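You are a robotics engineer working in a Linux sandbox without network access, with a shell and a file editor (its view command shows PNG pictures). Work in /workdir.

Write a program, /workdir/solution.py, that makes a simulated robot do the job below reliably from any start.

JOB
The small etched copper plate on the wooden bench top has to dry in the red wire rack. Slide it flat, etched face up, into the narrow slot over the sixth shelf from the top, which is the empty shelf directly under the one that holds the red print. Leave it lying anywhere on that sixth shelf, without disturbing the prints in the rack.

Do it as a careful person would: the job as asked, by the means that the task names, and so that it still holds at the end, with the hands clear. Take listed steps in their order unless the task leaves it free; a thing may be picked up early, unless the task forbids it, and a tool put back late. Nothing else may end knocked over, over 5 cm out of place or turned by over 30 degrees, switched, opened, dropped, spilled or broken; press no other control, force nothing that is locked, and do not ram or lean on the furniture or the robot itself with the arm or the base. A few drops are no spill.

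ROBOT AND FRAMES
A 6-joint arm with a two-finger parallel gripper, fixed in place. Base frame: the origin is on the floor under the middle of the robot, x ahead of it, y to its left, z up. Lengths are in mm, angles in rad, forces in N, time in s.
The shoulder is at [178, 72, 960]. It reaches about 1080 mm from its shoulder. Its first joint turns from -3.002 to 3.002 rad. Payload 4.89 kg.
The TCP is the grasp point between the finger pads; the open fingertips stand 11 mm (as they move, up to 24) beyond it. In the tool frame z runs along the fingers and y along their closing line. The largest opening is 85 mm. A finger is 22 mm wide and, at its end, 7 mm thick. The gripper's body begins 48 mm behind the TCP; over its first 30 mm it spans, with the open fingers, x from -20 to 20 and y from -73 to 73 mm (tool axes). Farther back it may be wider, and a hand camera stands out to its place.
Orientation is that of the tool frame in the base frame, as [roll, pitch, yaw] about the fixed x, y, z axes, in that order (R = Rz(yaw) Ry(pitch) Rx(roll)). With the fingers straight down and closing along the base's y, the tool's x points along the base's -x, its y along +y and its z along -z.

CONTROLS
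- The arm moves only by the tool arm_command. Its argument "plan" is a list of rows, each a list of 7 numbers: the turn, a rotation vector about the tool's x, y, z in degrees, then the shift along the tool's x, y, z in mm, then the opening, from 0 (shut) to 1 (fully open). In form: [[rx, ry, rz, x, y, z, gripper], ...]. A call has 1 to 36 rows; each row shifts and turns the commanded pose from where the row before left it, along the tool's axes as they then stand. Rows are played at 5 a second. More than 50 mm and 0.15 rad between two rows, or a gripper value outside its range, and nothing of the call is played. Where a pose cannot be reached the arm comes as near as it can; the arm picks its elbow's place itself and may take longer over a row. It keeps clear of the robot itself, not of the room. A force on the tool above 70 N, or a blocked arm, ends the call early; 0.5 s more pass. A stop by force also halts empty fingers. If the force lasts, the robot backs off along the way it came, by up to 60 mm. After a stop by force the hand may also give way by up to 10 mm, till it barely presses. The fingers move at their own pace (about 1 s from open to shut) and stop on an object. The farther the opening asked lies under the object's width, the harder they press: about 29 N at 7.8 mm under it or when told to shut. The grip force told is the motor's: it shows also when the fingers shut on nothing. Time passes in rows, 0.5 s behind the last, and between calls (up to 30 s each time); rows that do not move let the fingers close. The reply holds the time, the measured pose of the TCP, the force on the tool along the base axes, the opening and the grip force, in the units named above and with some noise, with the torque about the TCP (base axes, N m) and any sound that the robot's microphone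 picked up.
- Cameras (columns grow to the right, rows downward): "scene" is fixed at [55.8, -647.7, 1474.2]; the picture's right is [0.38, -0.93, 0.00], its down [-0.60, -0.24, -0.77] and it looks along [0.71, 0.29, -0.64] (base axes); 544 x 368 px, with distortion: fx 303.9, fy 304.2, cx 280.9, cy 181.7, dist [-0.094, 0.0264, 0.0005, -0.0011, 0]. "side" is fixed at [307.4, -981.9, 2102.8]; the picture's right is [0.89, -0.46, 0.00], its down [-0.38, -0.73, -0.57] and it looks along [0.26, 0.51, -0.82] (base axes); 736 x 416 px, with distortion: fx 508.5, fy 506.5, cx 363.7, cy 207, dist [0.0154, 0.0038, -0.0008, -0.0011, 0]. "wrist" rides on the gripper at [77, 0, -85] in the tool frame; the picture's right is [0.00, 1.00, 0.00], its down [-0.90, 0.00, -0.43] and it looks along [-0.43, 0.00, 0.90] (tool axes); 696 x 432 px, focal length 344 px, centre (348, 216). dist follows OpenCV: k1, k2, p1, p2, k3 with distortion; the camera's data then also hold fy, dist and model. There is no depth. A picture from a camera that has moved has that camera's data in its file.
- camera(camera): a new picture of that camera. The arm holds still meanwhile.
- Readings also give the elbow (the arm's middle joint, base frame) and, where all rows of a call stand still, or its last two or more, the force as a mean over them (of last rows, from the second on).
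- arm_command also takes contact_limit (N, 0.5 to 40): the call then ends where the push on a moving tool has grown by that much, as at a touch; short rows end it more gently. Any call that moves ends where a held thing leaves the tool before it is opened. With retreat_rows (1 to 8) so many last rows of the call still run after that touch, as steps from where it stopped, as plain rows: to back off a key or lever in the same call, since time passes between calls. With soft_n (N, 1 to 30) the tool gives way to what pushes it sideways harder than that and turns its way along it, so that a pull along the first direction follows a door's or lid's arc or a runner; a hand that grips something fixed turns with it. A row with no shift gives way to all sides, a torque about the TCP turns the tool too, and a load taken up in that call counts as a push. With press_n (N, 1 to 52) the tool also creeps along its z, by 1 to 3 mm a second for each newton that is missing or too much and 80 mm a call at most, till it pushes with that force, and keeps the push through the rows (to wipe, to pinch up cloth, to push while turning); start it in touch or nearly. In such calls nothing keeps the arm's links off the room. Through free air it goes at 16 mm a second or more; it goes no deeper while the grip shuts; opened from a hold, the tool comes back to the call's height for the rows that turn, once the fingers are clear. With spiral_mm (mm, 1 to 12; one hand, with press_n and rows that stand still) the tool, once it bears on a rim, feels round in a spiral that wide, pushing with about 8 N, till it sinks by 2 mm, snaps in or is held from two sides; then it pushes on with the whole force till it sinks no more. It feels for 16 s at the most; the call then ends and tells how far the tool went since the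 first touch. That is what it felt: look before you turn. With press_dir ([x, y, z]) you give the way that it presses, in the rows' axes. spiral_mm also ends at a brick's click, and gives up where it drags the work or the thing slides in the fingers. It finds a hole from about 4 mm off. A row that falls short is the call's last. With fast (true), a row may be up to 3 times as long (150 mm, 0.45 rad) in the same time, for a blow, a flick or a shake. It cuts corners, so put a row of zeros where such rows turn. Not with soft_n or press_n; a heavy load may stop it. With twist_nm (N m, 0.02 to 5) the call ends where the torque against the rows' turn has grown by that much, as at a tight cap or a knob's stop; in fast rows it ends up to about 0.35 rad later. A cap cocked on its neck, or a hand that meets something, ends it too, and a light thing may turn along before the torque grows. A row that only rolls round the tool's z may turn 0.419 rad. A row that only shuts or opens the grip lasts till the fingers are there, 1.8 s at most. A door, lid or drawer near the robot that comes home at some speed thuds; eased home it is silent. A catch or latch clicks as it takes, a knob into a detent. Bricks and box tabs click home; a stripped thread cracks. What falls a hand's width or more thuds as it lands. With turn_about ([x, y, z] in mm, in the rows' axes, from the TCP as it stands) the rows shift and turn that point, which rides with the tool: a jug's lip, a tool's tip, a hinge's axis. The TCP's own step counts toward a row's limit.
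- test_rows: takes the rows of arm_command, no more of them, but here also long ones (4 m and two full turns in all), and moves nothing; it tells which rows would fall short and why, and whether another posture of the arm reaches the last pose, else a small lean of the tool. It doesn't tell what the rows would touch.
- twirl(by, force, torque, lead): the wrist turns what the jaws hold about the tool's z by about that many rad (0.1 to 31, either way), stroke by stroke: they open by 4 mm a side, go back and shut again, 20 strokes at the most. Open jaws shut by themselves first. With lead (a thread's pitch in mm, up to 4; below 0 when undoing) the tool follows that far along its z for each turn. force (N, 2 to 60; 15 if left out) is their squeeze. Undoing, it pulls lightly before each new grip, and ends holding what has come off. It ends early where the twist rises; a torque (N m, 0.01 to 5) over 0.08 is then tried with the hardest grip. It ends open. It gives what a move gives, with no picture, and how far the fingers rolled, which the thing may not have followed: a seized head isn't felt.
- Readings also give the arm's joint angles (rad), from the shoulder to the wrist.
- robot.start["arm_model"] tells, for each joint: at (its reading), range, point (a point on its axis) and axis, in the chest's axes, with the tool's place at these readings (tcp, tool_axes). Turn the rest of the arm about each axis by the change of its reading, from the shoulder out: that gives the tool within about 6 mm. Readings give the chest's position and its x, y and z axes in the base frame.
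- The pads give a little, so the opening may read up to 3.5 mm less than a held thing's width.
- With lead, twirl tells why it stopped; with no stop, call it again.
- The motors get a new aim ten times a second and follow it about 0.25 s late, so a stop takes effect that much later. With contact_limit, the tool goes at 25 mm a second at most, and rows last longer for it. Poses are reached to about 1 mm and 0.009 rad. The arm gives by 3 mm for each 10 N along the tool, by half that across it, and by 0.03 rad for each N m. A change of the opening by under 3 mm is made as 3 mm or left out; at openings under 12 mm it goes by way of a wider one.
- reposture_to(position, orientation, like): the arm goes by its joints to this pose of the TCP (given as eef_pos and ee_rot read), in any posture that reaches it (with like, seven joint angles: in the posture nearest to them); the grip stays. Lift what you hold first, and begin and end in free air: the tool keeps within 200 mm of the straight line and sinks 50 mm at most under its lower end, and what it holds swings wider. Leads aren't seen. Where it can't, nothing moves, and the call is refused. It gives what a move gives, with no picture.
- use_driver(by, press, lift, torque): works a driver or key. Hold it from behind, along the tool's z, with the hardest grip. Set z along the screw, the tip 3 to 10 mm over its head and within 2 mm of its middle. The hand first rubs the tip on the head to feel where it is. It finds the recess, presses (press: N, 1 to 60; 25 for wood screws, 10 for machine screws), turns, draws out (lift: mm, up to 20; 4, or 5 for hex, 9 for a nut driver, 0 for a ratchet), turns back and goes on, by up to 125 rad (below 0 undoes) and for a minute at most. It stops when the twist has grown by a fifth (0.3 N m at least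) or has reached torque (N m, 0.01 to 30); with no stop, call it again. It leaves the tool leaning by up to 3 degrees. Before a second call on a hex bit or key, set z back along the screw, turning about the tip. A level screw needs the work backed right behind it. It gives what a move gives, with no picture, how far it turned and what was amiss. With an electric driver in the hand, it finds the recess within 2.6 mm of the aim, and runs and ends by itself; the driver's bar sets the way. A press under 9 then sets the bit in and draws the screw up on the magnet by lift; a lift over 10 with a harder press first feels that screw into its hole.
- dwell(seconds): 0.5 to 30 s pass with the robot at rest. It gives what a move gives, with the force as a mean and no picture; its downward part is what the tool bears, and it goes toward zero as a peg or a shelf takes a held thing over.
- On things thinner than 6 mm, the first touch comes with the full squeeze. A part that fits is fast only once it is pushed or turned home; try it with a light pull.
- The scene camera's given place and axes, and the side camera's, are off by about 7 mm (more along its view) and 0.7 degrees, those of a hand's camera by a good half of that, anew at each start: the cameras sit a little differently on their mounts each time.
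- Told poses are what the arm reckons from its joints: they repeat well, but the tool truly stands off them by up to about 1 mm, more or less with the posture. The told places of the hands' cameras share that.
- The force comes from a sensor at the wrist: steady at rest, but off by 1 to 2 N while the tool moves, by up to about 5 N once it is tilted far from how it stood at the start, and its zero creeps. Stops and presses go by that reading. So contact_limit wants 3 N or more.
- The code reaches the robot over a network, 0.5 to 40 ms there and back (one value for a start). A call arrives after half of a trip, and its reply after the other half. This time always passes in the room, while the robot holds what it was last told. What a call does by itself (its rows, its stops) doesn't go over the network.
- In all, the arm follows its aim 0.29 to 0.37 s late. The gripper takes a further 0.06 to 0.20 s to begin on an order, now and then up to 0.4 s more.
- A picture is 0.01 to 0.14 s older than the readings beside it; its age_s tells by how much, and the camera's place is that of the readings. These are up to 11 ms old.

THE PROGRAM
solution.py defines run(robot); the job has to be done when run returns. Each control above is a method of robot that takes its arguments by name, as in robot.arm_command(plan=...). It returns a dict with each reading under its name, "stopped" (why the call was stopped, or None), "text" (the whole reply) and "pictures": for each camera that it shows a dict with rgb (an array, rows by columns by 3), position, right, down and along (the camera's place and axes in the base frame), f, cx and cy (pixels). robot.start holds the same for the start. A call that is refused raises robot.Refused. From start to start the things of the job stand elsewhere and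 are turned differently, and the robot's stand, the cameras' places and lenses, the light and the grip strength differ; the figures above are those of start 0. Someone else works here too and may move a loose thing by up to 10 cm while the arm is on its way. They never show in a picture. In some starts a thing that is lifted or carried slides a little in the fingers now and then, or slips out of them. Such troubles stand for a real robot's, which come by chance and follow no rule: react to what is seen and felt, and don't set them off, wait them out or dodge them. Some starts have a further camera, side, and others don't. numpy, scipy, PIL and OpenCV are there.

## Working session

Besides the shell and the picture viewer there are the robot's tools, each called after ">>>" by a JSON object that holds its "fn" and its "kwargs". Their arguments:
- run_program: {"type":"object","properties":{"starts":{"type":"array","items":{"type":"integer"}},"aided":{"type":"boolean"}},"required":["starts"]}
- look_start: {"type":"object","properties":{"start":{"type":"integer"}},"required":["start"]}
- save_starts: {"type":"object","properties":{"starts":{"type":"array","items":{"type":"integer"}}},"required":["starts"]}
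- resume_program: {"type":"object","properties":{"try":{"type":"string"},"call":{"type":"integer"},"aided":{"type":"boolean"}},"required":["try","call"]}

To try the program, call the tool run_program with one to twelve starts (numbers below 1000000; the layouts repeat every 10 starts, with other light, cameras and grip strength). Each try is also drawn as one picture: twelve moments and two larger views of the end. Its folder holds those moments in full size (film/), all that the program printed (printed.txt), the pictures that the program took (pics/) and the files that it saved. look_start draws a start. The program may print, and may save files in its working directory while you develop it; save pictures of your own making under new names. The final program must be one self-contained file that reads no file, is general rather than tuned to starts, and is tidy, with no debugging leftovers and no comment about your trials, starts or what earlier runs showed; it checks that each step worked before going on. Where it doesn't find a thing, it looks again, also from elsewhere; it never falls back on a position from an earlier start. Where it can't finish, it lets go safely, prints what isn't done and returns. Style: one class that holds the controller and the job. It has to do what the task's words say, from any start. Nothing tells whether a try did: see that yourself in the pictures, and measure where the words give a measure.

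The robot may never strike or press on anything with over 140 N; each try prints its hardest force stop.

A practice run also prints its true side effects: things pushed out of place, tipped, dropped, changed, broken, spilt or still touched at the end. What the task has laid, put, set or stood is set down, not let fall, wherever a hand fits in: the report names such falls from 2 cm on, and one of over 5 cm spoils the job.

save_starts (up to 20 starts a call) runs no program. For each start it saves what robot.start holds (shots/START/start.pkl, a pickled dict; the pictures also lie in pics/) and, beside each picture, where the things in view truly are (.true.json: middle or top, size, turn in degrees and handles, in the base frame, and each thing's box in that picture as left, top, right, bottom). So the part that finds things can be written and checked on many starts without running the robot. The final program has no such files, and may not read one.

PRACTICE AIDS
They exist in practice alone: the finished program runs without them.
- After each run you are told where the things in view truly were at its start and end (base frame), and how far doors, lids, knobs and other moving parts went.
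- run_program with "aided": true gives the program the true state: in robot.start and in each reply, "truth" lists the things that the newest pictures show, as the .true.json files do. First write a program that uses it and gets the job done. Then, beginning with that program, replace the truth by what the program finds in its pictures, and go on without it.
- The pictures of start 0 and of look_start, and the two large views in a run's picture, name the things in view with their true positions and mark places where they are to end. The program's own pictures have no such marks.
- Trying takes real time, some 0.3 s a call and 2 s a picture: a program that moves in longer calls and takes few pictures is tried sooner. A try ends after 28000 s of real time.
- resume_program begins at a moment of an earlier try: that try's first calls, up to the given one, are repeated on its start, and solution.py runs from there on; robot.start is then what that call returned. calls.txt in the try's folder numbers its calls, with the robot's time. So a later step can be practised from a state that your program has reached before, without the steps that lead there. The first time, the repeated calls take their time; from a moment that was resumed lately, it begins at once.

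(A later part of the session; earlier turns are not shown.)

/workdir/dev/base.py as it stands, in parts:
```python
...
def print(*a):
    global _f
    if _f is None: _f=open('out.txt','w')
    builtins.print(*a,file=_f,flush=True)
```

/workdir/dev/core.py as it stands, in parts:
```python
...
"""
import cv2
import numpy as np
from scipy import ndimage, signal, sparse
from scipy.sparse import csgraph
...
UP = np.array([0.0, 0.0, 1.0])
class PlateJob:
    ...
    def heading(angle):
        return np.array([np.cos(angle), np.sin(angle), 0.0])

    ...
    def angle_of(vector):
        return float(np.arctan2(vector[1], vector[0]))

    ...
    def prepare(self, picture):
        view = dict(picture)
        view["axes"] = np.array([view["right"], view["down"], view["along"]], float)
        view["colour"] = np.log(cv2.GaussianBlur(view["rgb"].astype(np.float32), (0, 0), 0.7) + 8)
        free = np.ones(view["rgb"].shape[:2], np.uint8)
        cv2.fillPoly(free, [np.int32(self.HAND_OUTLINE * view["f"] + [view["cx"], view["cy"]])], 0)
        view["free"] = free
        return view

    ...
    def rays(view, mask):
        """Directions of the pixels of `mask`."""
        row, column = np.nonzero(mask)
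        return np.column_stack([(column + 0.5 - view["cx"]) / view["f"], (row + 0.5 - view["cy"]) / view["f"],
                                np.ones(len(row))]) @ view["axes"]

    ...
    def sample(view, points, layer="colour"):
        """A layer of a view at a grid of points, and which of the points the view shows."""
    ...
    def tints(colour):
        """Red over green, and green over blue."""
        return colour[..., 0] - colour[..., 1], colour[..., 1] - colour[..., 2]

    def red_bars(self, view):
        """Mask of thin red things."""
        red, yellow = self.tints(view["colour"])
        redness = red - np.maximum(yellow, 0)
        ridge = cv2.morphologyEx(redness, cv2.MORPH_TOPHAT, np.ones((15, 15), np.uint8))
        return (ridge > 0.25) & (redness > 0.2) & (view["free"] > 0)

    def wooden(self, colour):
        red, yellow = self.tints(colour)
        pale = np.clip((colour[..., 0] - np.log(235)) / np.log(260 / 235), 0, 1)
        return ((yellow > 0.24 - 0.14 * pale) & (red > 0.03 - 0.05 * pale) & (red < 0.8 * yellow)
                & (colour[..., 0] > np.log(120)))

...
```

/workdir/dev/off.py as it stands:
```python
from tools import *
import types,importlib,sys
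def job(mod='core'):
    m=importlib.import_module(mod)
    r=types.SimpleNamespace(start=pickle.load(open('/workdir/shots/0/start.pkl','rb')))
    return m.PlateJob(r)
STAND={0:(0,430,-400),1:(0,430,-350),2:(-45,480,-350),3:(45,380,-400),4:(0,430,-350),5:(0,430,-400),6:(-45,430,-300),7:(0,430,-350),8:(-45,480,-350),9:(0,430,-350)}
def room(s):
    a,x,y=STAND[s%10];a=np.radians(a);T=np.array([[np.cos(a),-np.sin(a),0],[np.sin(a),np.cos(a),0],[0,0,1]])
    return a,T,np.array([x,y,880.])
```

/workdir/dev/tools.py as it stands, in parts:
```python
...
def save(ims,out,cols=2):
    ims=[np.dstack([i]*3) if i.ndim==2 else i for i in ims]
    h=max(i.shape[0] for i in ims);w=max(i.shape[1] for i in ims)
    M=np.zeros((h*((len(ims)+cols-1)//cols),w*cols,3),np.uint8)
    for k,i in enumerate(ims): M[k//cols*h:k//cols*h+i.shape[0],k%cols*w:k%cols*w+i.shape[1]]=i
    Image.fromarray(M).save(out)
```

```bash
cd /workdir; cut -c1-250 runs/010_start39/out.txt; cat runs/010_start39/printed.txt | head; for s in 30 32 33 36 38; do echo $s; cut -c1-200 runs/010_start$s/out.txt; done
```

```text
survey 7.8 [302.4, -304.9, 1169.9] [-1.396, -0.579, 0.0, 2.066, 1.89, 1.356, -0.449] None
survey 7.8 [302.4, -304.9, 1169.9] [-1.396, -0.579, 0.0, 2.066, 1.89, 1.356, -0.449] None
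survey 7.8 [302.4, -304.9, 1169.9] [-1.396, -0.579, 0.0, 2.066, 1.89, 1.356, -0.449] None
0.08248305367400321 [ 800.83333333 -445.36111111  850.        ]
rack 10.5 [458.4, 32.7, 1147.8] [-0.745, -0.857, 0.0, 2.601, 2.697, 0.846, -0.44] None
rack 11.8 [458.2, 33.3, 1249.9] [-0.747, -0.874, 0.0, 2.344, 2.429, 0.843, -0.442] None
rack 13.0 [458.6, 32.5, 1330.2] [-0.869, -0.885, 0.0, 2.286, 2.576, 0.658, -0.318] None
bench view failed 80 time: 17.4
eef_pos: [656.1, -142.8, 1179.4]
ee_rot: [3.129, 0.324, 2.871]
contact_force: [-2.1, 1.0, -0.7]
wrist_torque: [-0.08, -0.19, -0.02]
grip_width: 2.0
finger_force: 1.6
joint angles: [-0.487, 0.075, 0.0, 1.511, 1.901, 1.491, -0.206]
elbow: [90.8, -8.9, 1383.9]
joints allow a turn about the t
bench view failed 0 time: 18.8
eef_pos: [656.8, -161.9, 1176.3]
ee_rot: [3.136, 0.354, 2.856]
contact_force: [-5.8, 0.7, 2.3]
wrist_torque: [-0.01, -0.32, 0.2]
grip_width: 2.3
finger_force: 0.0
joint angles: [-0.517, 0.075, 0.0, 1.532, 1.951, 1.487, -0.216]
elbow: [91.1, -10.0, 1384.0]
joints allow a turn about the too
bench view failed -70 time: 19.9
eef_pos: [657.9, -185.7, 1176.6]
ee_rot: [-3.138, 0.36, 2.867]
contact_force: [-7.3, 0.1, 1.2]
wrist_torque: [-0.03, -0.41, 0.28]
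grip_width: 0.0
finger_force: 0.1
joint angles: [-0.553, 0.089, 0.0, 1.518, 1.957, 1.477, -0.264]
elbow: [95.8, -14.0, 1382.9]
joints allow a turn about the to
bench view failed 20 time: 20.8
eef_pos: [659.6, -193.6, 1175.6]
ee_rot: [-3.131, 0.374, 2.896]
contact_force: [-10.4, -0.9, 0.3]
wrist_torque: [0.05, -0.53, 0.45]
grip_width: 0.8
finger_force: 0.1
joint angles: [-0.567, 0.094, 0.0, 1.52, 1.974, 1.466, -0.3]
elbow: [98.0, -16.1, 1383.0]
joints allow a turn about the too
30
survey 7.9 [302.0, 305.2, 1171.1] [0.407, -0.579, 0.0, 2.063, 1.888, 1.36, -0.454] None
survey 7.9 [302.0, 305.2, 1171.1] [0.407, -0.579, 0.0, 2.063, 1.888, 1.36, -0.454] None
survey 7.9 [302.0, 305.2, 1171.1] [0.407, -0.579, 0.0, 2.063, 1.888, 1.36, -0.454] None
0.019390147404375835 [ 650.06016847 -504.36823105  850.        ]
rack 10.7 [459.3, 7.3, 1150.1] [-0.82, -0.866, 0.0, 2.601, 2.69, 0.831, -0.44] None
rack 11.9 [460.3, 8.0, 1250.2] [-0.803, -0.867, 0.0, 2.342, 2.435, 0.85, -0.44] None
rack 13.0 [459.4, 7.7, 1329.7] [-0.929, -0.888, 0.0, 2.286, 2.573, 0.667, -0.316] None
bench 18.2 [627.6, -381.0, 1185.1] [-0.796, 0.291, 0.0, 1.208, 1.745, 1.548, -0.086] None
bench 19.6 [557.3, -424.4, 1131.6] [-0.949, 0.152, 0.0, 1.581, 2.119, 1.473, -0.227] None
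bench 20.8 [546.0, -507.8, 1181.5] [-1.018, 0.37, 0.0, 1.089, 1.649, 1.517, -0.302] None
bench 22.5 [675.1, -498.5, 1142.1] [-0.85, 0.925, 0.0, 0.19, 1.07, 1.576, -0.143] None
32
survey 7.8 [301.4, 305.1, 1169.2] [0.412, -0.579, 0.0, 2.068, 1.895, 1.367, -0.445] None
survey 7.8 [301.4, 305.1, 1169.2] [0.412, -0.579, 0.0, 2.068, 1.895, 1.367, -0.445] None
survey 7.8 [301.4, 305.1, 1169.2] [0.412, -0.579, 0.0, 2.068, 1.895, 1.367, -0.445] None
-0.72388712893124 [ 163.56115108 -780.79136691  850.        ]
rack 12.1 [362.5, -265.4, 1150.6] [-1.543, -0.843, 0.0, 2.594, 2.71, 0.845, -0.435] None
rack 13.4 [359.9, -264.2, 1250.5] [-1.55, -0.873, 0.0, 2.342, 2.429, 0.846, -0.435] None
rack 14.6 [359.5, -264.3, 1330.4] [-1.682, -0.89, 0.0, 2.288, 2.567, 0.649, -0.328] None
bench 19.7 [228.0, -673.7, 1186.0] [-1.525, 0.323, 0.0, 1.159, 1.724, 1.555, -0.082] None
bench 21.1 [148.0, -660.3, 1131.7] [-1.674, 0.18, 0.0, 1.552, 2.126, 1.48, -0.216] None
bench 22.4 [84.8, -713.7, 1182.0] [-1.745, 0.398, 0.0, 1.051, 1.642, 1.51, -0.3] None
bench 24.6 [180.5, -762.9, 1149.2] [-1.59, 0.688, 0.0, 0.632, 1.365, 1.564, -0.155] None
33
survey 7.8 [300.9, 304.7, 1171.5] [0.41, -0.579, 0.0, 2.061, 1.883, 1.365, -0.449] None
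survey 7.8 [300.9, 304.7, 1171.5] [0.41, -0.579, 0.0, 2.061, 1.883, 1.365, -0.449] None
survey 7.8 [300.9, 304.7, 1171.5] [0.41, -0.579, 0.0, 2.061, 1.883, 1.365, -0.449] None
0.8127374664388725 [807.5        -30.92147436 850.        ]
rack 9.4 [335.5, 290.9, 1149.9] [-0.019, -0.857, 0.0, 2.599, 2.7, 0.838, -0.44] None
rack 10.7 [335.3, 289.9, 1249.9] [-0.031, -0.876, 0.0, 2.349, 2.428, 0.824, -0.449] None
rack 11.7 [335.5, 289.9, 1330.5] [-0.134, -0.885, 0.0, 2.279, 2.557, 0.667, -0.326] None
bench 17.6 [712.4, 53.4, 1186.4] [-0.133, 0.218, 0.0, 1.297, 1.763, 1.55, -0.087] None
bench 18.9 [685.4, -26.7, 1131.7] [-0.298, 0.084, 0.0, 1.658, 2.131, 1.468, -0.239] None
bench 20.3 [727.8, -97.4, 1182.4] [-0.365, 0.297, 0.0, 1.185, 1.67, 1.513, -0.312] None
bench 22.7 [823.2, -12.8, 1141.7] [-0.19, 0.75, 0.0, 0.517, 1.218, 1.58, -0.15] None
36
survey 7.9 [300.4, 304.2, 1170.2] [0.408, -0.581, 0.0, 2.065, 1.883, 1.363, -0.454] None
survey 7.9 [300.4, 304.2, 1170.2] [0.408, -0.581, 0.0, 2.065, 1.883, 1.363, -0.454] None
survey 7.9 [300.4, 304.2, 1170.2] [0.408, -0.581, 0.0, 2.065, 1.883, 1.363, -0.454] None
-0.6819336656641609 [ 183.53361946 -790.64377682  850.        ]
rack 11.9 [372.3, -250.7, 1148.7] [-1.508, -0.857, 0.0, 2.602, 2.705, 0.838, -0.436] None
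rack 13.2 [370.0, -252.6, 1249.7] [-1.517, -0.874, 0.0, 2.346, 2.431, 0.84, -0.436] None
rack 14.4 [370.8, -251.3, 1330.3] [-1.628, -0.887, 0.0, 2.283, 2.566, 0.663, -0.325] None
bench 19.7 [248.4, -682.3, 1186.5] [-1.497, 0.354, 0.0, 1.117, 1.721, 1.553, -0.082] None
bench 21.1 [165.6, -670.3, 1131.7] [-1.648, 0.209, 0.0, 1.515, 2.119, 1.48, -0.216] None
bench 22.5 [102.0, -725.5, 1180.9] [-1.719, 0.436, 0.0, 0.995, 1.62, 1.511, -0.293] None
bench 23.9 [200.8, -771.3, 1149.3] [-1.564, 0.73, 0.0, 0.559, 1.339, 1.564, -0.148] None
38
survey 8.4 [302.2, 304.9, 1170.2] [0.408, -0.576, 0.0, 2.061, 1.885, 1.365, -0.45] None
survey 8.4 [302.2, 304.9, 1170.2] [0.408, -0.576, 0.0, 2.061, 1.885, 1.365, -0.45] None
survey 8.4 [302.2, 304.9, 1170.2] [0.408, -0.576, 0.0, 2.061, 1.885, 1.365, -0.45] None
-0.7252432393128618 [ 165.91766724 -816.10634648  850.        ]
rack 12.8 [358.2, -264.9, 1149.8] [-1.567, -0.869, 0.0, 2.601, 2.684, 0.831, -0.442] None
rack 14.2 [359.7, -265.1, 1249.7] [-1.552, -0.871, 0.0, 2.346, 2.438, 0.848, -0.435] None
rack 15.4 [359.3, -265.6, 1329.4] [-1.674, -0.885, 0.0, 2.285, 2.567, 0.661, -0.328] None
bench 20.7 [232.5, -709.0, 1184.7] [-1.524, 0.419, 0.0, 1.03, 1.688, 1.548, -0.08] None
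bench 22.1 [150.3, -695.6, 1131.6] [-1.665, 0.264, 0.0, 1.449, 2.108, 1.48, -0.209] None
bench 23.5 [86.5, -748.4, 1181.6] [-1.733, 0.497, 0.0, 0.904, 1.597, 1.515, -0.284] None
bench 24.9 [184.1, -798.1, 1149.4] [-1.585, 0.855, 0.0, 0.33, 1.236, 1.566, -0.14] None
```

View /workdir/runs/010_start39/film.png

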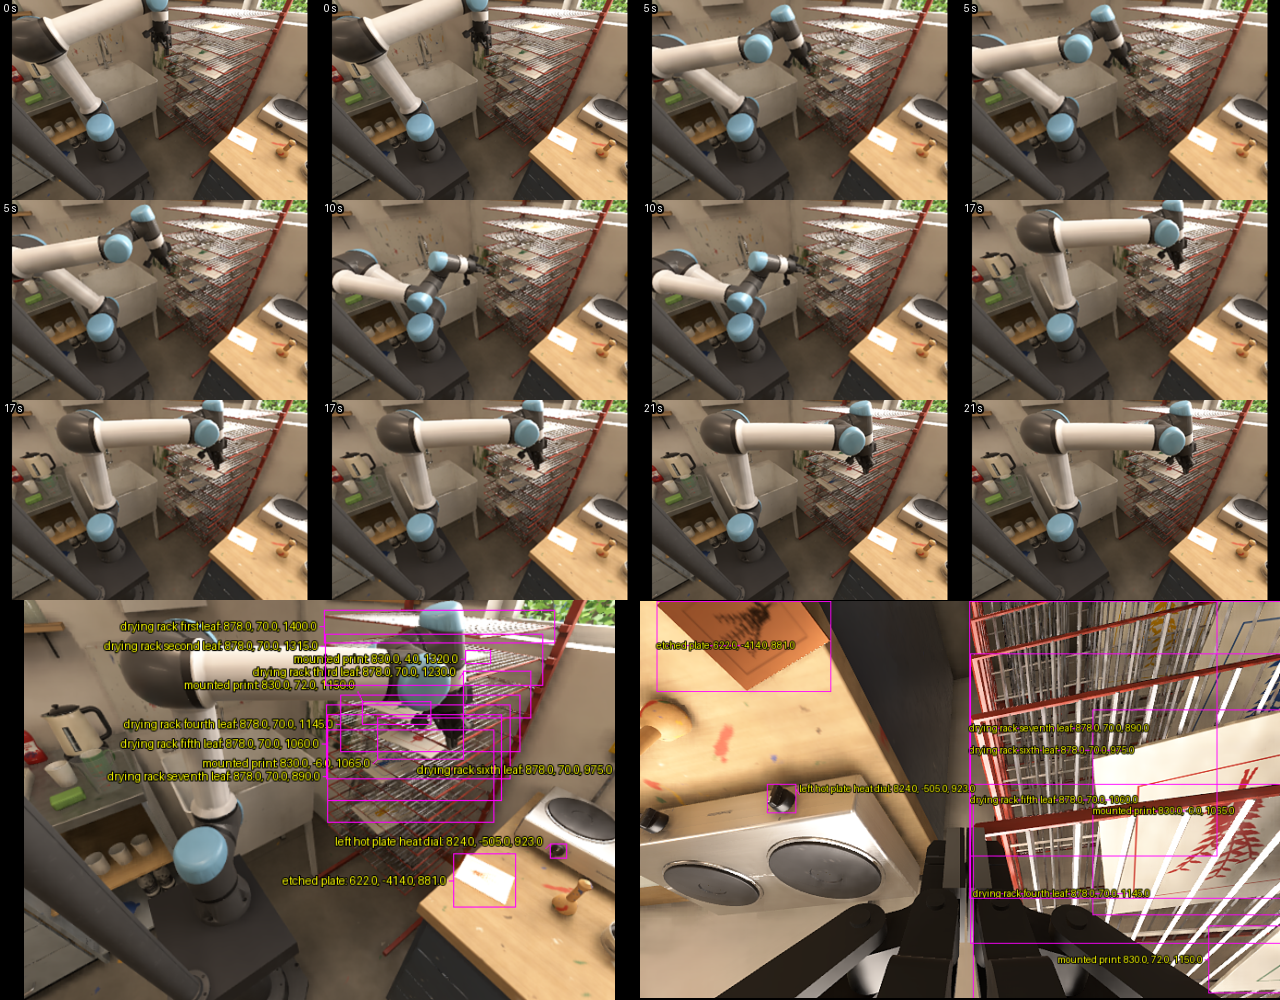

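```bash
cd /workdir; python3 - <<'E'
import pickle,sys
sys.path.insert(0,'dev')
from off import *
j=job()
ims=[]
for s in (30,33,36):
    L=pickle.load(open(f'runs/010_start{s}/log.pkl','rb'))
    for d in L['rack']:
        v=j.prepare(d); im=d['rgb'].copy(); m=j.red_bars(v); im[m]=(0,255,0)
        ims.append(cv2.resize(im[::-1,::-1],None,fx=.75,fy=.75,interpolation=cv2.INTER_AREA))
save(ims,'pics/a2.png',3)
ims=[]
for s in (30,32,37):
    L=pickle.load(open(f'runs/010_start{s}/log.pkl','rb'))
    for d in L['bench']:
        ims.append(cv2.resize(d['rgb'][::-1,::-1],None,fx=.6,fy=.6,interpolation=cv2.INTER_AREA))
save(ims,'pics/a3.png',4)
E
```

```text
(no output)
```

View /workdir/pics/a2.png

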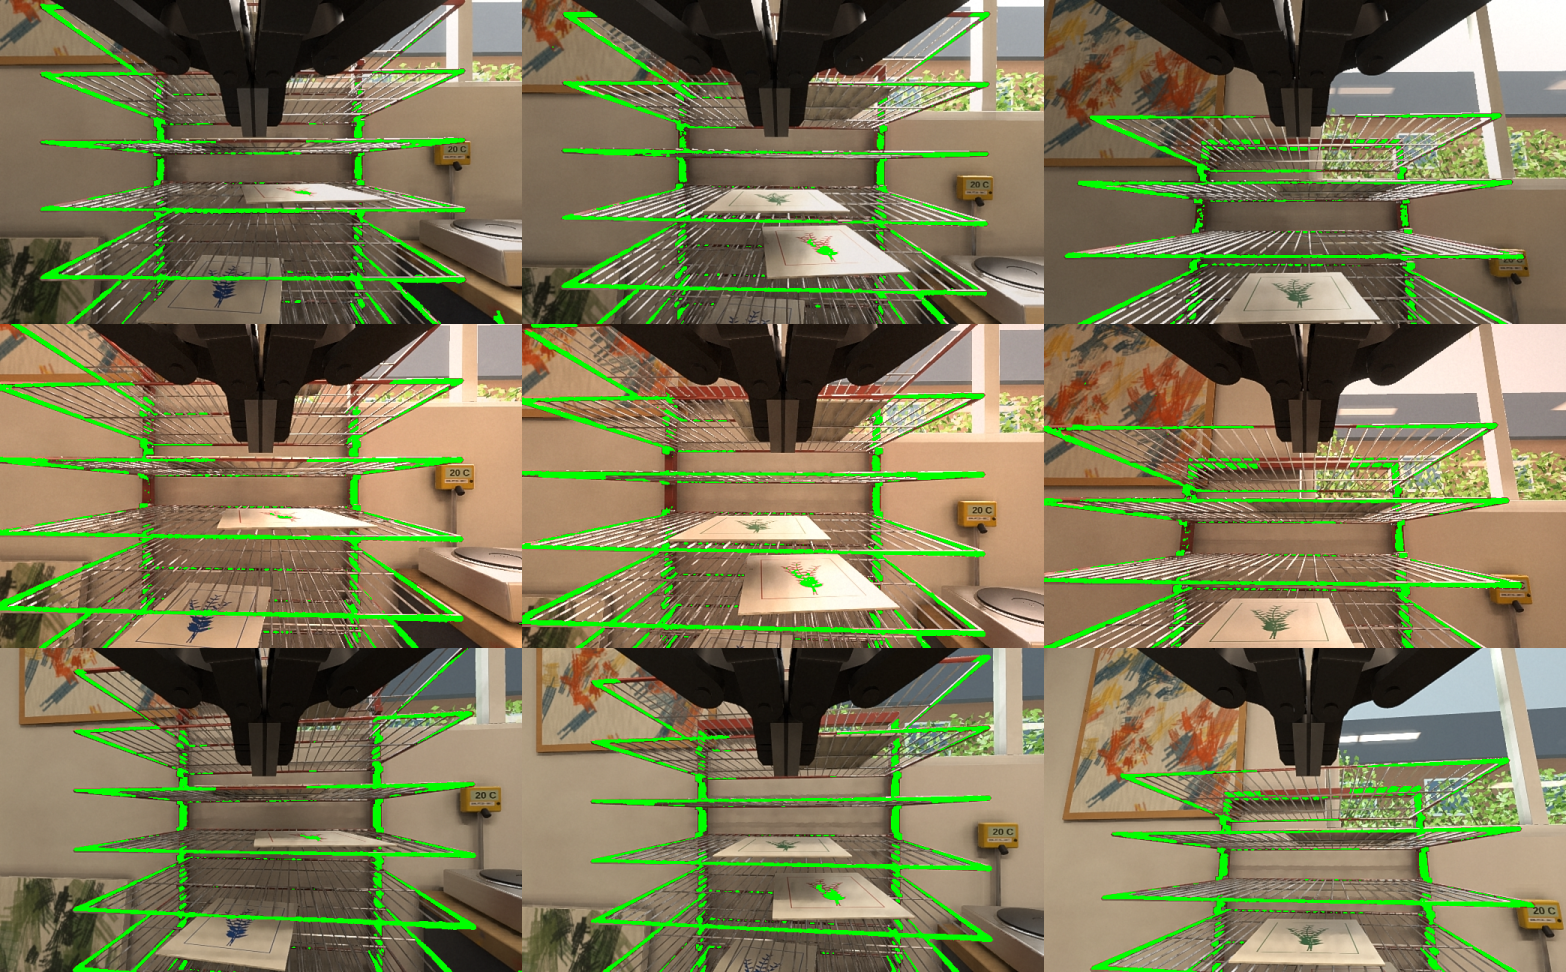

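View /workdir/pics/a3.png

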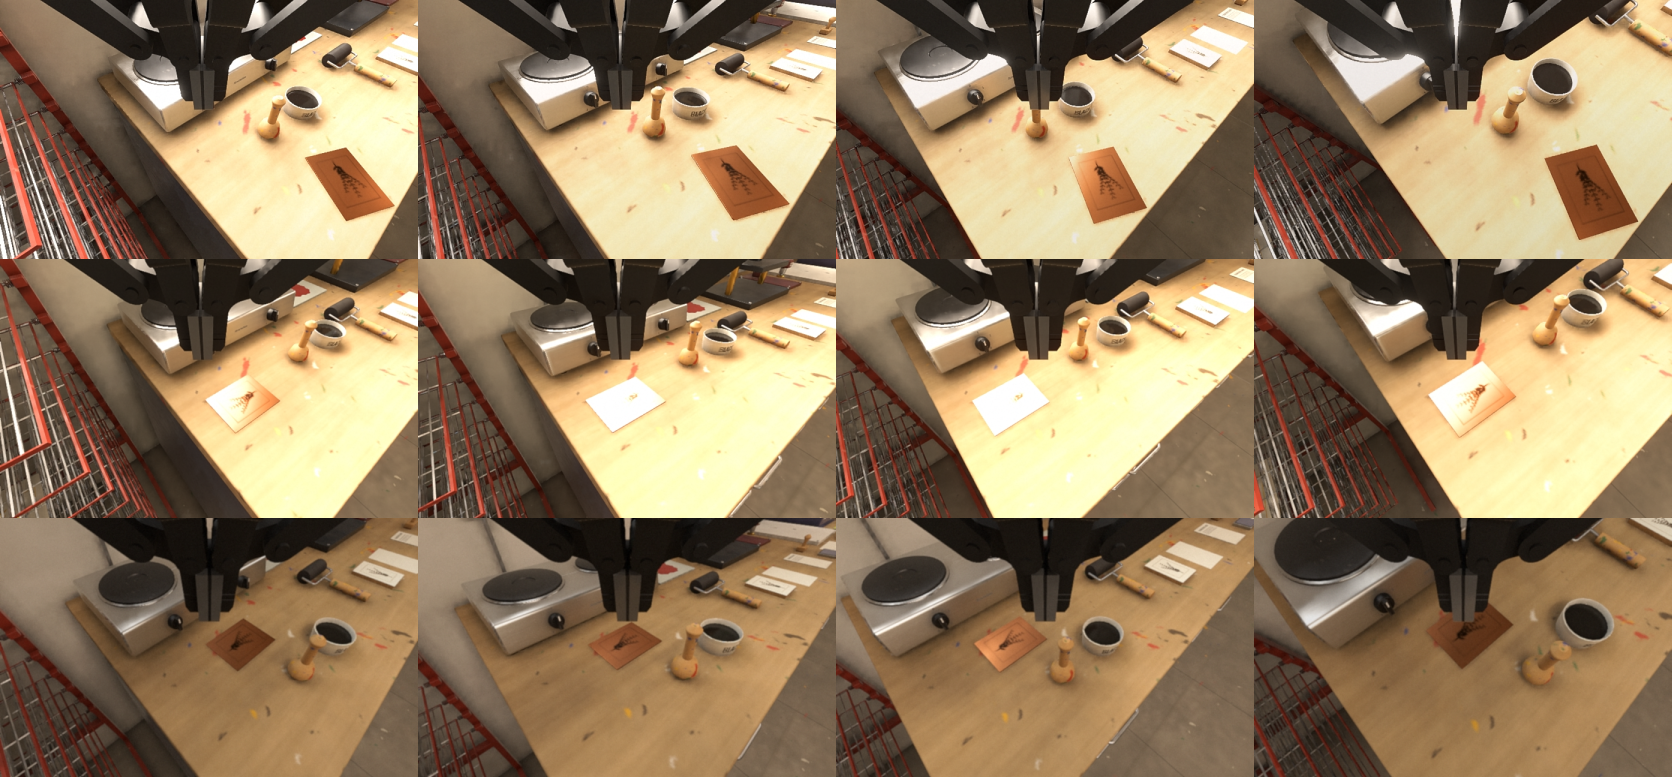

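```bash
cd /workdir; cat >> dev/core.py <<'E'

    # -------------------------------------------------------------------- rack

    def rack_front(self, views, bearing):
        """Direction and distance of the upright plane in which the shelves' front bars line up."""
        bundles = [self.rays(view, self.red_bars(view)) for view in views]

        def slopes(angle):
            return [rays[:, 2] / np.maximum(rays @ self.heading(angle), 0.1) for rays in bundles]

        def sharpness(angle):
            return sum(np.sum(np.histogram(s, 400, (-1, 1))[0] ** 2.0) for s in slopes(angle))

        angles = bearing + np.arange(-0.6, 0.6, 0.004)
        angle = angles[np.argmax(ndimage.gaussian_filter1d([sharpness(a) for a in angles], 3))]
        normal, rises = self.heading(angle), slopes(angle)

        def agreement(distance):
            profiles = []
            for view, rise in zip(views, rises):
                heights = view["position"][2] + (distance - normal @ view["position"]) * rise
                counts = np.histogram(heights, 700, (500, 1900))[0].astype(float)
                counts = ndimage.gaussian_filter1d(counts, 1) - ndimage.gaussian_filter1d(counts, 8)
                profiles.append(counts / (np.linalg.norm(counts) + 1))
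            return np.linalg.norm(np.sum(profiles, 0))

        distances = normal @ views[0]["position"] + np.arange(180, 800, 2.0)
        return angle, distances[np.argmax([agreement(d) for d in distances])]

    def measure_rack(self, views, bearing):
        """The middle of the wanted shelf's front bar, the way into the rack, its width and the shelves' pitch."""
        angle, distance = self.rack_front(views, bearing)
        inward, left = self.heading(angle), self.heading(angle + np.pi / 2)
        heights = np.arange(1800, 600, -1.0)
        across = left @ views[0]["position"] + np.arange(-600, 600, 4.0)
        points = distance * inward + heights[:, None, None] * UP + across[None, :, None] * left
        red, seen = np.array([self.sample(dict(view, bars=np.float32(self.red_bars(view))), points, "bars")
                              for view in views]).transpose(1, 0, 2, 3)
        red = ndimage.gaussian_filter1d(red * seen, 2, axis=1)
        agreed = np.where(seen.sum(0) > 1, np.where(seen > 0, red, 1).min(0), 0).sum(1)
        rows = signal.find_peaks(agreed, height=0.4 * agreed.max(), distance=30)[0]
        share = red[:, rows].sum((0, 1)) / np.maximum(seen[:, rows].sum((0, 1)), 1)
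        span = np.flatnonzero(ndimage.median_filter(share, 5) > 0.3)
        if len(span) < 50:
            return None
        red, seen = red[..., span], seen[..., span]
        cover = red.sum((0, 2)) / np.maximum(seen.sum((0, 2)), 0.3 * len(span))
        bars = heights[signal.find_peaks(cover, height=0.4, prominence=0.3, distance=30)[0]]
        if len(bars) < self.SHELF_NUMBER - 1:
            return None
        numbers = np.round((bars[0] - bars) / np.median(-np.diff(bars)))
        step, top = np.polyfit(numbers, bars, 1)
        sky = seen[:, np.argmin(abs(heights - top + step))].max(0).mean()
        if abs(top + step * numbers - bars).max() > 8 or sky < 0.25:
            return None
        self.debug = bars, cover, sky
        middle = distance * inward + across[span[[0, -1]]].mean() * left + (top + (self.SHELF_NUMBER - 1) * step) * UP
        return SimpleNamespace(bar=middle, angle=angle, inward=inward, left=left,
                               width=np.ptp(across[span]), pitch=-step)
E
sed -i 's/^import cv2$/from types import SimpleNamespace\n\nimport cv2/' dev/core.py
cat > dev/t_rack.py <<'E'
from off import *
import time,glob
j=job()
for s in range(30,40):
    L=pickle.load(open(f'/workdir/runs/010_start{s}/log.pkl','rb'))
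    t=time.time(); V=[j.prepare(d) for d in L['rack']]
    r=j.measure_rack(V,L['rb']); a,T,c=room(s)
    if r is None: print(s,None); continue
    print(s,np.round(np.degrees(r.angle-a),2),np.round(T.T@r.bar-[c[0]+240,c[1]+420,975],1),r.width,round(r.pitch,1),j.debug[0],round(j.debug[2],2),np.round(np.sort(j.debug[1][signal.find_peaks(j.debug[1],distance=30)[0]])[::-1][:10],2) if (signal:=__import__('scipy.signal').signal) else '',round(time.time()-t,1))
E
cd dev; python3 t_rack.py
```

```text
30 -0.26 [ 0.5  5.3 -1.6] 524.0 85.1 [1399. 1314. 1229. 1143. 1058.  974.] 0.33 [0.73 0.68 0.61 0.61 0.55 0.53 0.18 0.07 0.06 0.06] 0.4
31 0.21 [ 3.3  3.3 -6.2] 524.0 85.6 [1397. 1311. 1226. 1140. 1054.  969.] 0.34 [0.79 0.75 0.66 0.66 0.63 0.6  0.2  0.12 0.07 0.06] 0.4
32 -0.6 [-2.5  4.5  0.6] 524.0 85.1 [1401. 1316. 1231. 1146. 1061.  976.  890.] 0.52 [0.78 0.74 0.63 0.62 0.52 0.48 0.47 0.08 0.07 0.05] 0.3
33 -0.95 [-4.1 -3.   2. ] 512.0 84.9 [1402. 1316. 1231. 1147. 1062.  977.] 0.26 [0.78 0.73 0.63 0.62 0.52 0.41 0.17 0.1  0.07 0.06] 0.4
34 -0.08 [-2.6  5.4 -0.3] 524.0 85.0 [1399. 1315. 1230. 1145. 1060.  974.] 0.32 [0.8  0.73 0.72 0.68 0.65 0.61 0.2  0.12 0.08 0.08] 0.4
35 0.0 [-5.4  3.7  0.2] 524.0 84.9 [1399. 1315. 1230. 1145. 1060.  975.] 0.32 [0.75 0.72 0.64 0.63 0.56 0.54 0.18 0.07 0.06 0.05] 0.4
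36 -0.49 [-2.4 -2.6  1. ] 524.0 85.0 [1401. 1316. 1231. 1146. 1061.  976.] 0.33 [0.81 0.78 0.74 0.72 0.69 0.66 0.39 0.23 0.07 0.06] 0.4
37 -0.61 [-9.5  0.  -1.6] 524.0 84.6 [1396. 1312. 1228. 1143. 1058.  973.] 0.33 [0.82 0.82 0.74 0.69 0.63 0.57 0.18 0.08 0.06 0.06] 0.4
38 -0.22 [   3.4   -0.4 -176.8] 528.0 85.6 [1226. 1141. 1055.  969.  884.] 1.0 [0.79 0.71 0.67 0.61 0.5  0.39 0.36 0.08 0.07 0.05] 0.3
39 None
```

```bash
cd /workdir; python3 - <<'E'
import pickle,sys
sys.path.insert(0,'dev')
from off import *
j=job()
ims=[]
for s in (38,39):
  for mode in (0,1):
    L=pickle.load(open(f'runs/010_start{s}/log.pkl','rb'))
    for d in L['rack']:
        v=j.prepare(d); im=d['rgb'].copy(); m=j.red_bars(v)
        if mode: im[m]=(0,255,0)
        ims.append(cv2.resize(im[::-1,::-1],None,fx=.75,fy=.75,interpolation=cv2.INTER_AREA))
save(ims,'pics/a2.png',3)
E
```

```text
(no output)
```

View /workdir/pics/a2.png

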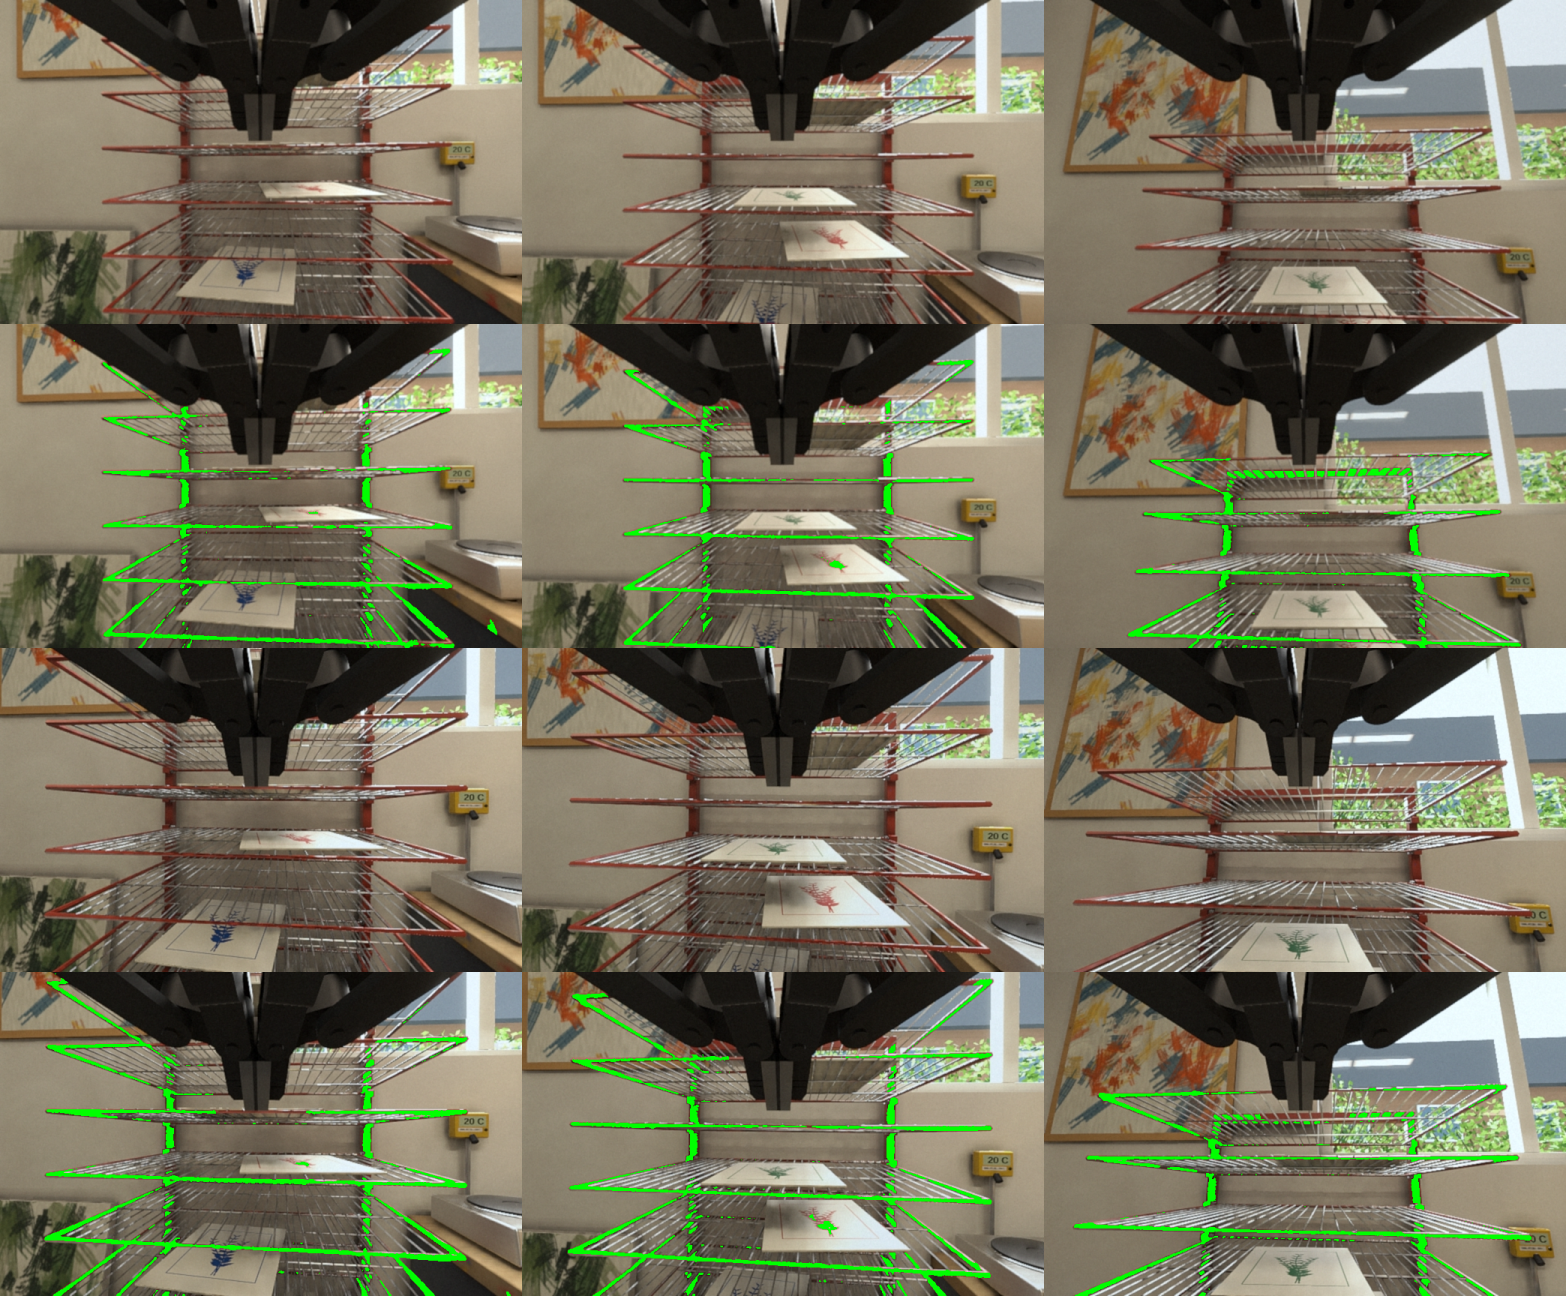

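```bash
cd /workdir; cat > dev/t_rack2.py <<'E'
from off import *
from scipy import ndimage,signal
j=job()
UP=np.array([0,0,1.])
np.set_printoptions(precision=2,suppress=True,linewidth=170)
for s in range(30,40):
    L=pickle.load(open(f'/workdir/runs/010_start{s}/log.pkl','rb'))
    views=[j.prepare(d) for d in L['rack']]
    angle,distance=j.rack_front(views,L['rb']); a,T,c=room(s)
    inward,left=j.heading(angle),j.heading(angle+np.pi/2)
    heights=np.arange(1800,600,-1.)
    across=left@T@[c[0]+240,c[1]+420,0]+np.arange(-255,255,4.)
    points = distance * inward + heights[:, None, None] * UP + across[None, :, None] * left
    rs=[];ss=[]
    for v in views:
        col,seen=j.sample(v,points); red,yel=j.tints(col); r=ndimage.gaussian_filter(red-np.maximum(yel,0),(1.5,1))
        r=r-np.maximum(np.roll(r,11,0),np.roll(r,-11,0))
        rs.append(np.where(seen,r,np.nan))
    rs=np.concatenate(rs,1); n=np.isfinite(rs).sum(1)
    prof=np.array([np.percentile(x[np.isfinite(x)],40) if k>25 else 0 for x,k in zip(rs,n)])
    pk=signal.find_peaks(prof,distance=30)[0]; pk=pk[prof[pk]>-0.003]
    print(s,round(np.degrees(angle-a),2),round(distance-c[0]-240),[(int(heights[p]),round(float(prof[p]),2)) for p in pk if prof[p]!=0])
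E
cd dev; python3 t_rack2.py
```

```text
30 -0.26 0 [(1496, -0.0), (1438, -0.0), (1399, 0.2), (1358, -0.0), (1313, 0.18), (1228, 0.26), (1143, 0.26), (1109, -0.0), (1058, 0.33), (974, 0.37)]
31 0.21 4 [(1493, -0.0), (1440, -0.0), (1396, 0.24), (1357, -0.0), (1311, 0.24), (1226, 0.31), (1140, 0.32), (1107, -0.0), (1054, 0.37), (969, 0.41)]
32 -0.6 -3 [(1513, -0.0), (1469, -0.0), (1435, -0.0), (1401, 0.22), (1315, 0.18), (1231, 0.23), (1146, 0.27), (1061, 0.24), (976, 0.29), (890, 0.39)]
33 -0.95 -4 [(1401, 0.15), (1316, 0.15), (1231, 0.27), (1146, 0.27), (1062, 0.36), (977, 0.42)]
34 -0.08 -3 [(1489, -0.0), (1433, -0.0), (1399, 0.25), (1356, 0.0), (1314, 0.2), (1230, 0.29), (1145, 0.33), (1060, 0.35), (974, 0.43)]
35 0.0 -5 [(1495, 0.0), (1444, -0.0), (1399, 0.25), (1361, -0.0), (1314, 0.21), (1259, -0.0), (1229, 0.28), (1145, 0.31), (1060, 0.36), (1017, -0.0), (975, 0.39)]
36 -0.49 -3 [(1503, -0.0), (1400, 0.32), (1364, 0.0), (1315, 0.28), (1231, 0.33), (1145, 0.34), (1110, -0.0), (1060, 0.36), (976, 0.43)]
37 -0.61 -10 [(1490, -0.0), (1430, -0.0), (1396, 0.23), (1353, 0.01), (1311, 0.19), (1228, 0.31), (1143, 0.34), (1108, -0.0), (1058, 0.41), (973, 0.42)]
38 -0.22 3 [(1518, -0.0), (1464, 0.0), (1398, 0.17), (1368, 0.01), (1312, 0.17), (1227, 0.22), (1141, 0.24), (1055, 0.27), (969, 0.25), (924, -0.0), (884, 0.38)]
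39 -1.92 -3 [(1499, -0.0), (1433, -0.0), (1395, 0.03), (1357, -0.0), (1309, 0.12), (1226, 0.24), (1141, 0.27), (1107, -0.0), (1055, 0.37), (971, 0.39)]
```

```bash
cd /workdir; python3 - <<'E'
s=open('dev/core.py').read()
i=s.index('    def measure_rack')
s=s[:i]+'''    def bar_ridges(self, views, foot, angle, heights, across):
        """How much redder each point of an upright plane is than those over and under it, in each view."""
        points = foot + heights[:, None, None] * UP + across[None, :, None] * self.heading(angle + np.pi / 2)
        ridges = []
        for view in views:
            redness, seen = self.sample(view, points, "redness")
            redness = ndimage.gaussian_filter(redness, 1)
            ridge = redness - np.maximum(np.roll(redness, 6, 0), np.roll(redness, -6, 0))
            ridges.append(np.ma.array(np.minimum(ridge, 0.4), mask=~seen))
        return np.ma.stack(ridges, 1)

    def measure_rack(self, views, bearing):
        """The middle of the wanted shelf's front bar, the way into the rack, its width and the shelves' pitch."""
        angle, distance = self.rack_front(views, bearing)
        inward, left = self.heading(angle), self.heading(angle + np.pi / 2)
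        foot = distance * inward + left * (left @ views[0]["position"])
        heights, across = np.arange(1700, 700, -2.0), np.arange(-600, 600, 6.0)
        red = self.bar_ridges(views, foot, angle, heights, across) > 0.1
        counts = red.sum((1, 2)).filled(0)
        rows = signal.find_peaks(counts, height=0.5 * counts.max(), distance=15)[0]
        span = across[ndimage.median_filter(red[rows].mean((0, 1)).filled(0), 7) > 0.4]
        if len(span) < 30:
            return None
        foot, across = foot + span[[0, -1]].mean() * left, np.linspace(-0.48, 0.48, 80) * np.ptp(span)

        def ridges(change):
            return self.bar_ridges(views, foot + change[0] * inward, angle + change[1] / 300, heights, across)

        change = optimize.minimize(lambda c: -np.sum(ridges(c).clip(0).sum((1, 2)).filled(0) ** 2) ** 0.5, [0, 0],
                                   method="Nelder-Mead",
                                   options=dict(initial_simplex=[[-3, -4], [5, 0], [-3, 4]], xatol=0.5, fatol=9)).x
        found = ridges(change).reshape(len(heights), -1)
        profile = np.where(found.count(1) > 15, np.ma.median(found, 1).filled(0), np.nan)
        bars = heights[signal.find_peaks(np.nan_to_num(profile), height=0.06, distance=15)[0]]
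        if len(bars) < self.SHELF_NUMBER - 1:
            return None
        numbers = np.round((bars[0] - bars) / np.median(-np.diff(bars)))
        step, top = np.polyfit(numbers, bars, 1)
        nothing_above = profile[abs(heights - top + step) < 6].max(initial=0) < 0.03
        self.debug = bars, np.round(profile[np.isin(heights, bars)], 2), profile[abs(heights - top + step) < 6].max()
        if abs(top + step * numbers - bars).max() > 8 or not nothing_above:
            return None
        angle += change[1] / 300
        return SimpleNamespace(bar=foot + change[0] * inward + (top + (self.SHELF_NUMBER - 1) * step) * UP,
                               angle=angle, inward=self.heading(angle), left=self.heading(angle + np.pi / 2),
                               width=np.ptp(span), pitch=-step)
'''
s=s.replace('from scipy import ndimage, signal, sparse','from scipy import ndimage, optimize, signal, sparse')
s=s.replace('''        free = np.ones(view["rgb"]''','''        red, yellow = self.tints(view["colour"])
        view["redness"] = red - np.maximum(yellow, 0)
        free = np.ones(view["rgb"]''')
s=s.replace('''        red, yellow = self.tints(view["colour"])
        redness = red - np.maximum(yellow, 0)
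        ridge = cv2.morphologyEx(redness, cv2.MORPH_TOPHAT, np.ones((15, 15), np.uint8))
        return (ridge > 0.25) & (redness > 0.2) & (view["free"] > 0)''','''        ridge = cv2.morphologyEx(view["redness"], cv2.MORPH_TOPHAT, np.ones((15, 15), np.uint8))
        return (ridge > 0.22) & (view["redness"] > 0.17) & (view["free"] > 0)''')
open('dev/core.py','w').write(s)
E
cat > dev/t_rack.py <<'E'
from off import *
import time,glob
j=job()
for s in range(30,40):
    L=pickle.load(open(f'/workdir/runs/010_start{s}/log.pkl','rb'))
    t=time.time(); V=[j.prepare(d) for d in L['rack']]
    r=j.measure_rack(V,L['rb']); a,T,c=room(s)
    if r is None: print(s,None,j.debug); continue
    print(s,np.round(np.degrees(r.angle-a),2),np.round(T.T@r.bar-[c[0]+240,c[1]+420,975],1),r.width,round(r.pitch,1),*j.debug,round(time.time()-t,1))
E
cd dev; python3 t_rack.py
```

```text
30 0.05 [ 2.3  7.3 -2.7] 528.0 85.5 [1400. 1314. 1228. 1144. 1058.  972.] [0.19 0.15 0.24 0.25 0.31 0.32] -0.00083643245 0.5
31 0.08 [ 2.2  2.3 -5.5] 534.0 85.3 [1396. 1310. 1226. 1140. 1054.  970.] [0.22 0.19 0.28 0.3  0.34 0.37] -0.0012150999 0.5
32 -0.67 [-2.3  4.5  0.9] 528.0 84.9 [1400. 1316. 1230. 1146. 1062.  976.  890.] [0.21 0.19 0.21 0.26 0.24 0.28 0.37] -0.007633228 0.4
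33 -0.83 [-1.2 -5.1  0.3] 516.0 85.2 [1402. 1316. 1230. 1146. 1060.  976.] [0.19 0.15 0.27 0.27 0.32 0.37] -0.0056599183 0.6
34 0.05 [-3.   3.4 -0.2] 528.0 85.0 [1400. 1314. 1230. 1146. 1060.  974.] [0.22 0.19 0.27 0.29 0.31 0.38] 0.00082644157 0.5
35 -0.05 [-6.7  3.7  1.2] 528.0 84.5 [1398. 1314. 1230. 1146. 1060.  976.] [0.23 0.2  0.26 0.28 0.31 0.35] 8.9321285e-05 0.5
36 -0.58 [-3.9 -3.6  0.8] 534.0 84.7 [1400. 1314. 1230. 1146. 1060.  976.] [0.31 0.23 0.3  0.33 0.32 0.4 ] -0.0006055832 0.5
37 None (array([1396., 1354., 1312., 1228., 1144., 1058.,  972.]), array([0.24, 0.08, 0.17, 0.3 , 0.32, 0.39, 0.39], dtype=float32), np.float32(-0.00071786344))
38 -0.23 [ 5.1 -0.4 -7. ] 528.0 86.0 [1398. 1312. 1226. 1140. 1054.  968.  882.] [0.16 0.18 0.2  0.23 0.26 0.25 0.36] -0.00699028 0.4
39 -1.34 [-3.3  9.1 -2.8] 528.0 84.5 [1394. 1310. 1226. 1142. 1056.  972.] [0.12 0.13 0.26 0.27 0.34 0.36] 0.0003225915 0.5
```

```bash
cd /workdir; python3 - <<'E'
s=open('dev/core.py').read()
s=s.replace('''        profile = np.where(found.count(1) > 15, np.ma.median(found, 1).filled(0), np.nan)
        bars = heights[signal.find_peaks(np.nan_to_num(profile), height=0.06, distance=15)[0]]
''','''        profile = np.array([np.percentile(row.compressed(), 33) if row.count() > 15 else np.nan for row in found])
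        bars = heights[signal.find_peaks(np.nan_to_num(profile), height=0.045, distance=15)[0]]
''')
s=s.replace("max(initial=0) < 0.03","max(initial=0) < 0.02")
open('dev/core.py','w').write(s)
E
cd dev; python3 t_rack.py
```

```text
30 0.05 [ 2.3  7.3 -2.7] 528.0 85.5 [1400. 1314. 1228. 1144. 1058.  972.] [0.17 0.11 0.21 0.19 0.26 0.29] -0.008705162443220615 0.5
31 0.08 [ 2.2  2.3 -5.5] 534.0 85.3 [1396. 1310. 1226. 1140. 1054.  970.] [0.19 0.16 0.24 0.25 0.3  0.34] -0.01010843925178051 0.5
32 -0.67 [-2.3  4.5  0.3] 528.0 85.2 [1402. 1316. 1230. 1146. 1060.  976.  890.] [0.17 0.14 0.16 0.2  0.2  0.22 0.34] -0.029376721009612083 0.5
33 -0.83 [-1.2 -5.1  0.3] 516.0 85.2 [1402. 1316. 1230. 1146. 1060.  976.] [0.12 0.12 0.22 0.21 0.28 0.35] -0.017882538959383965 0.6
34 0.05 [-3.   3.4 -0.7] 528.0 85.1 [1400. 1314. 1230. 1144. 1060.  974.] [0.19 0.14 0.2  0.24 0.29 0.36] -0.0010463293874636292 0.6
35 -0.05 [-6.7  3.7  1.2] 528.0 84.5 [1398. 1314. 1230. 1146. 1060.  976.] [0.2  0.11 0.24 0.22 0.29 0.31] -0.004560560919344425 0.5
36 -0.58 [-3.9 -3.6  0.7] 534.0 84.9 [1400. 1316. 1230. 1146. 1060.  976.] [0.27 0.15 0.26 0.28 0.29 0.36] -0.009828046895563602 0.5
37 -0.54 [-8.8 -0.7 -2.3] 528.0 84.8 [1396. 1312. 1228. 1142. 1058.  972.] [0.18 0.13 0.25 0.27 0.34 0.36] -0.005062467884272337 0.5
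38 -0.23 [ 5.1 -0.4 -6.3] 528.0 85.8 [1398. 1312. 1226. 1140. 1054.  968.  884.] [0.14 0.14 0.16 0.17 0.21 0.2  0.3 ] -0.02525424212217331 0.4
39 -1.34 [-3.3  9.1 -2. ] 528.0 84.3 [1394. 1310. 1226. 1142. 1058.  972.] [0.08 0.1  0.21 0.19 0.27 0.32] -0.005459217820316553 0.5
```

```bash
cd /workdir; cat > dev/t_wood.py <<'E'
from off import *
j=job()
ims=[]
for s in range(30,40):
    L=pickle.load(open(f'/workdir/runs/010_start{s}/log.pkl','rb'))
    d=L['survey'][0] if s!=33 else L['survey'][1]
    if abs(j.angle_of(np.array(d['along']))+.9)>.3 and s!=33: d=L['survey'][2]
    for d in [d]+L.get('bench',[d])[2:3]:
        v=j.prepare(d); im=d['rgb'].copy(); m=j.wooden(v['colour'])&(v['free']>0)
        im[m]=im[m]*[.6,1,.6]
        ims.append(cv2.resize(im[::-1,::-1],None,fx=.55,fy=.55,interpolation=cv2.INTER_AREA))
save(ims,'/workdir/pics/a2.png',4)
E
cd dev; python3 t_wood.py
```

```text
(no output)
```

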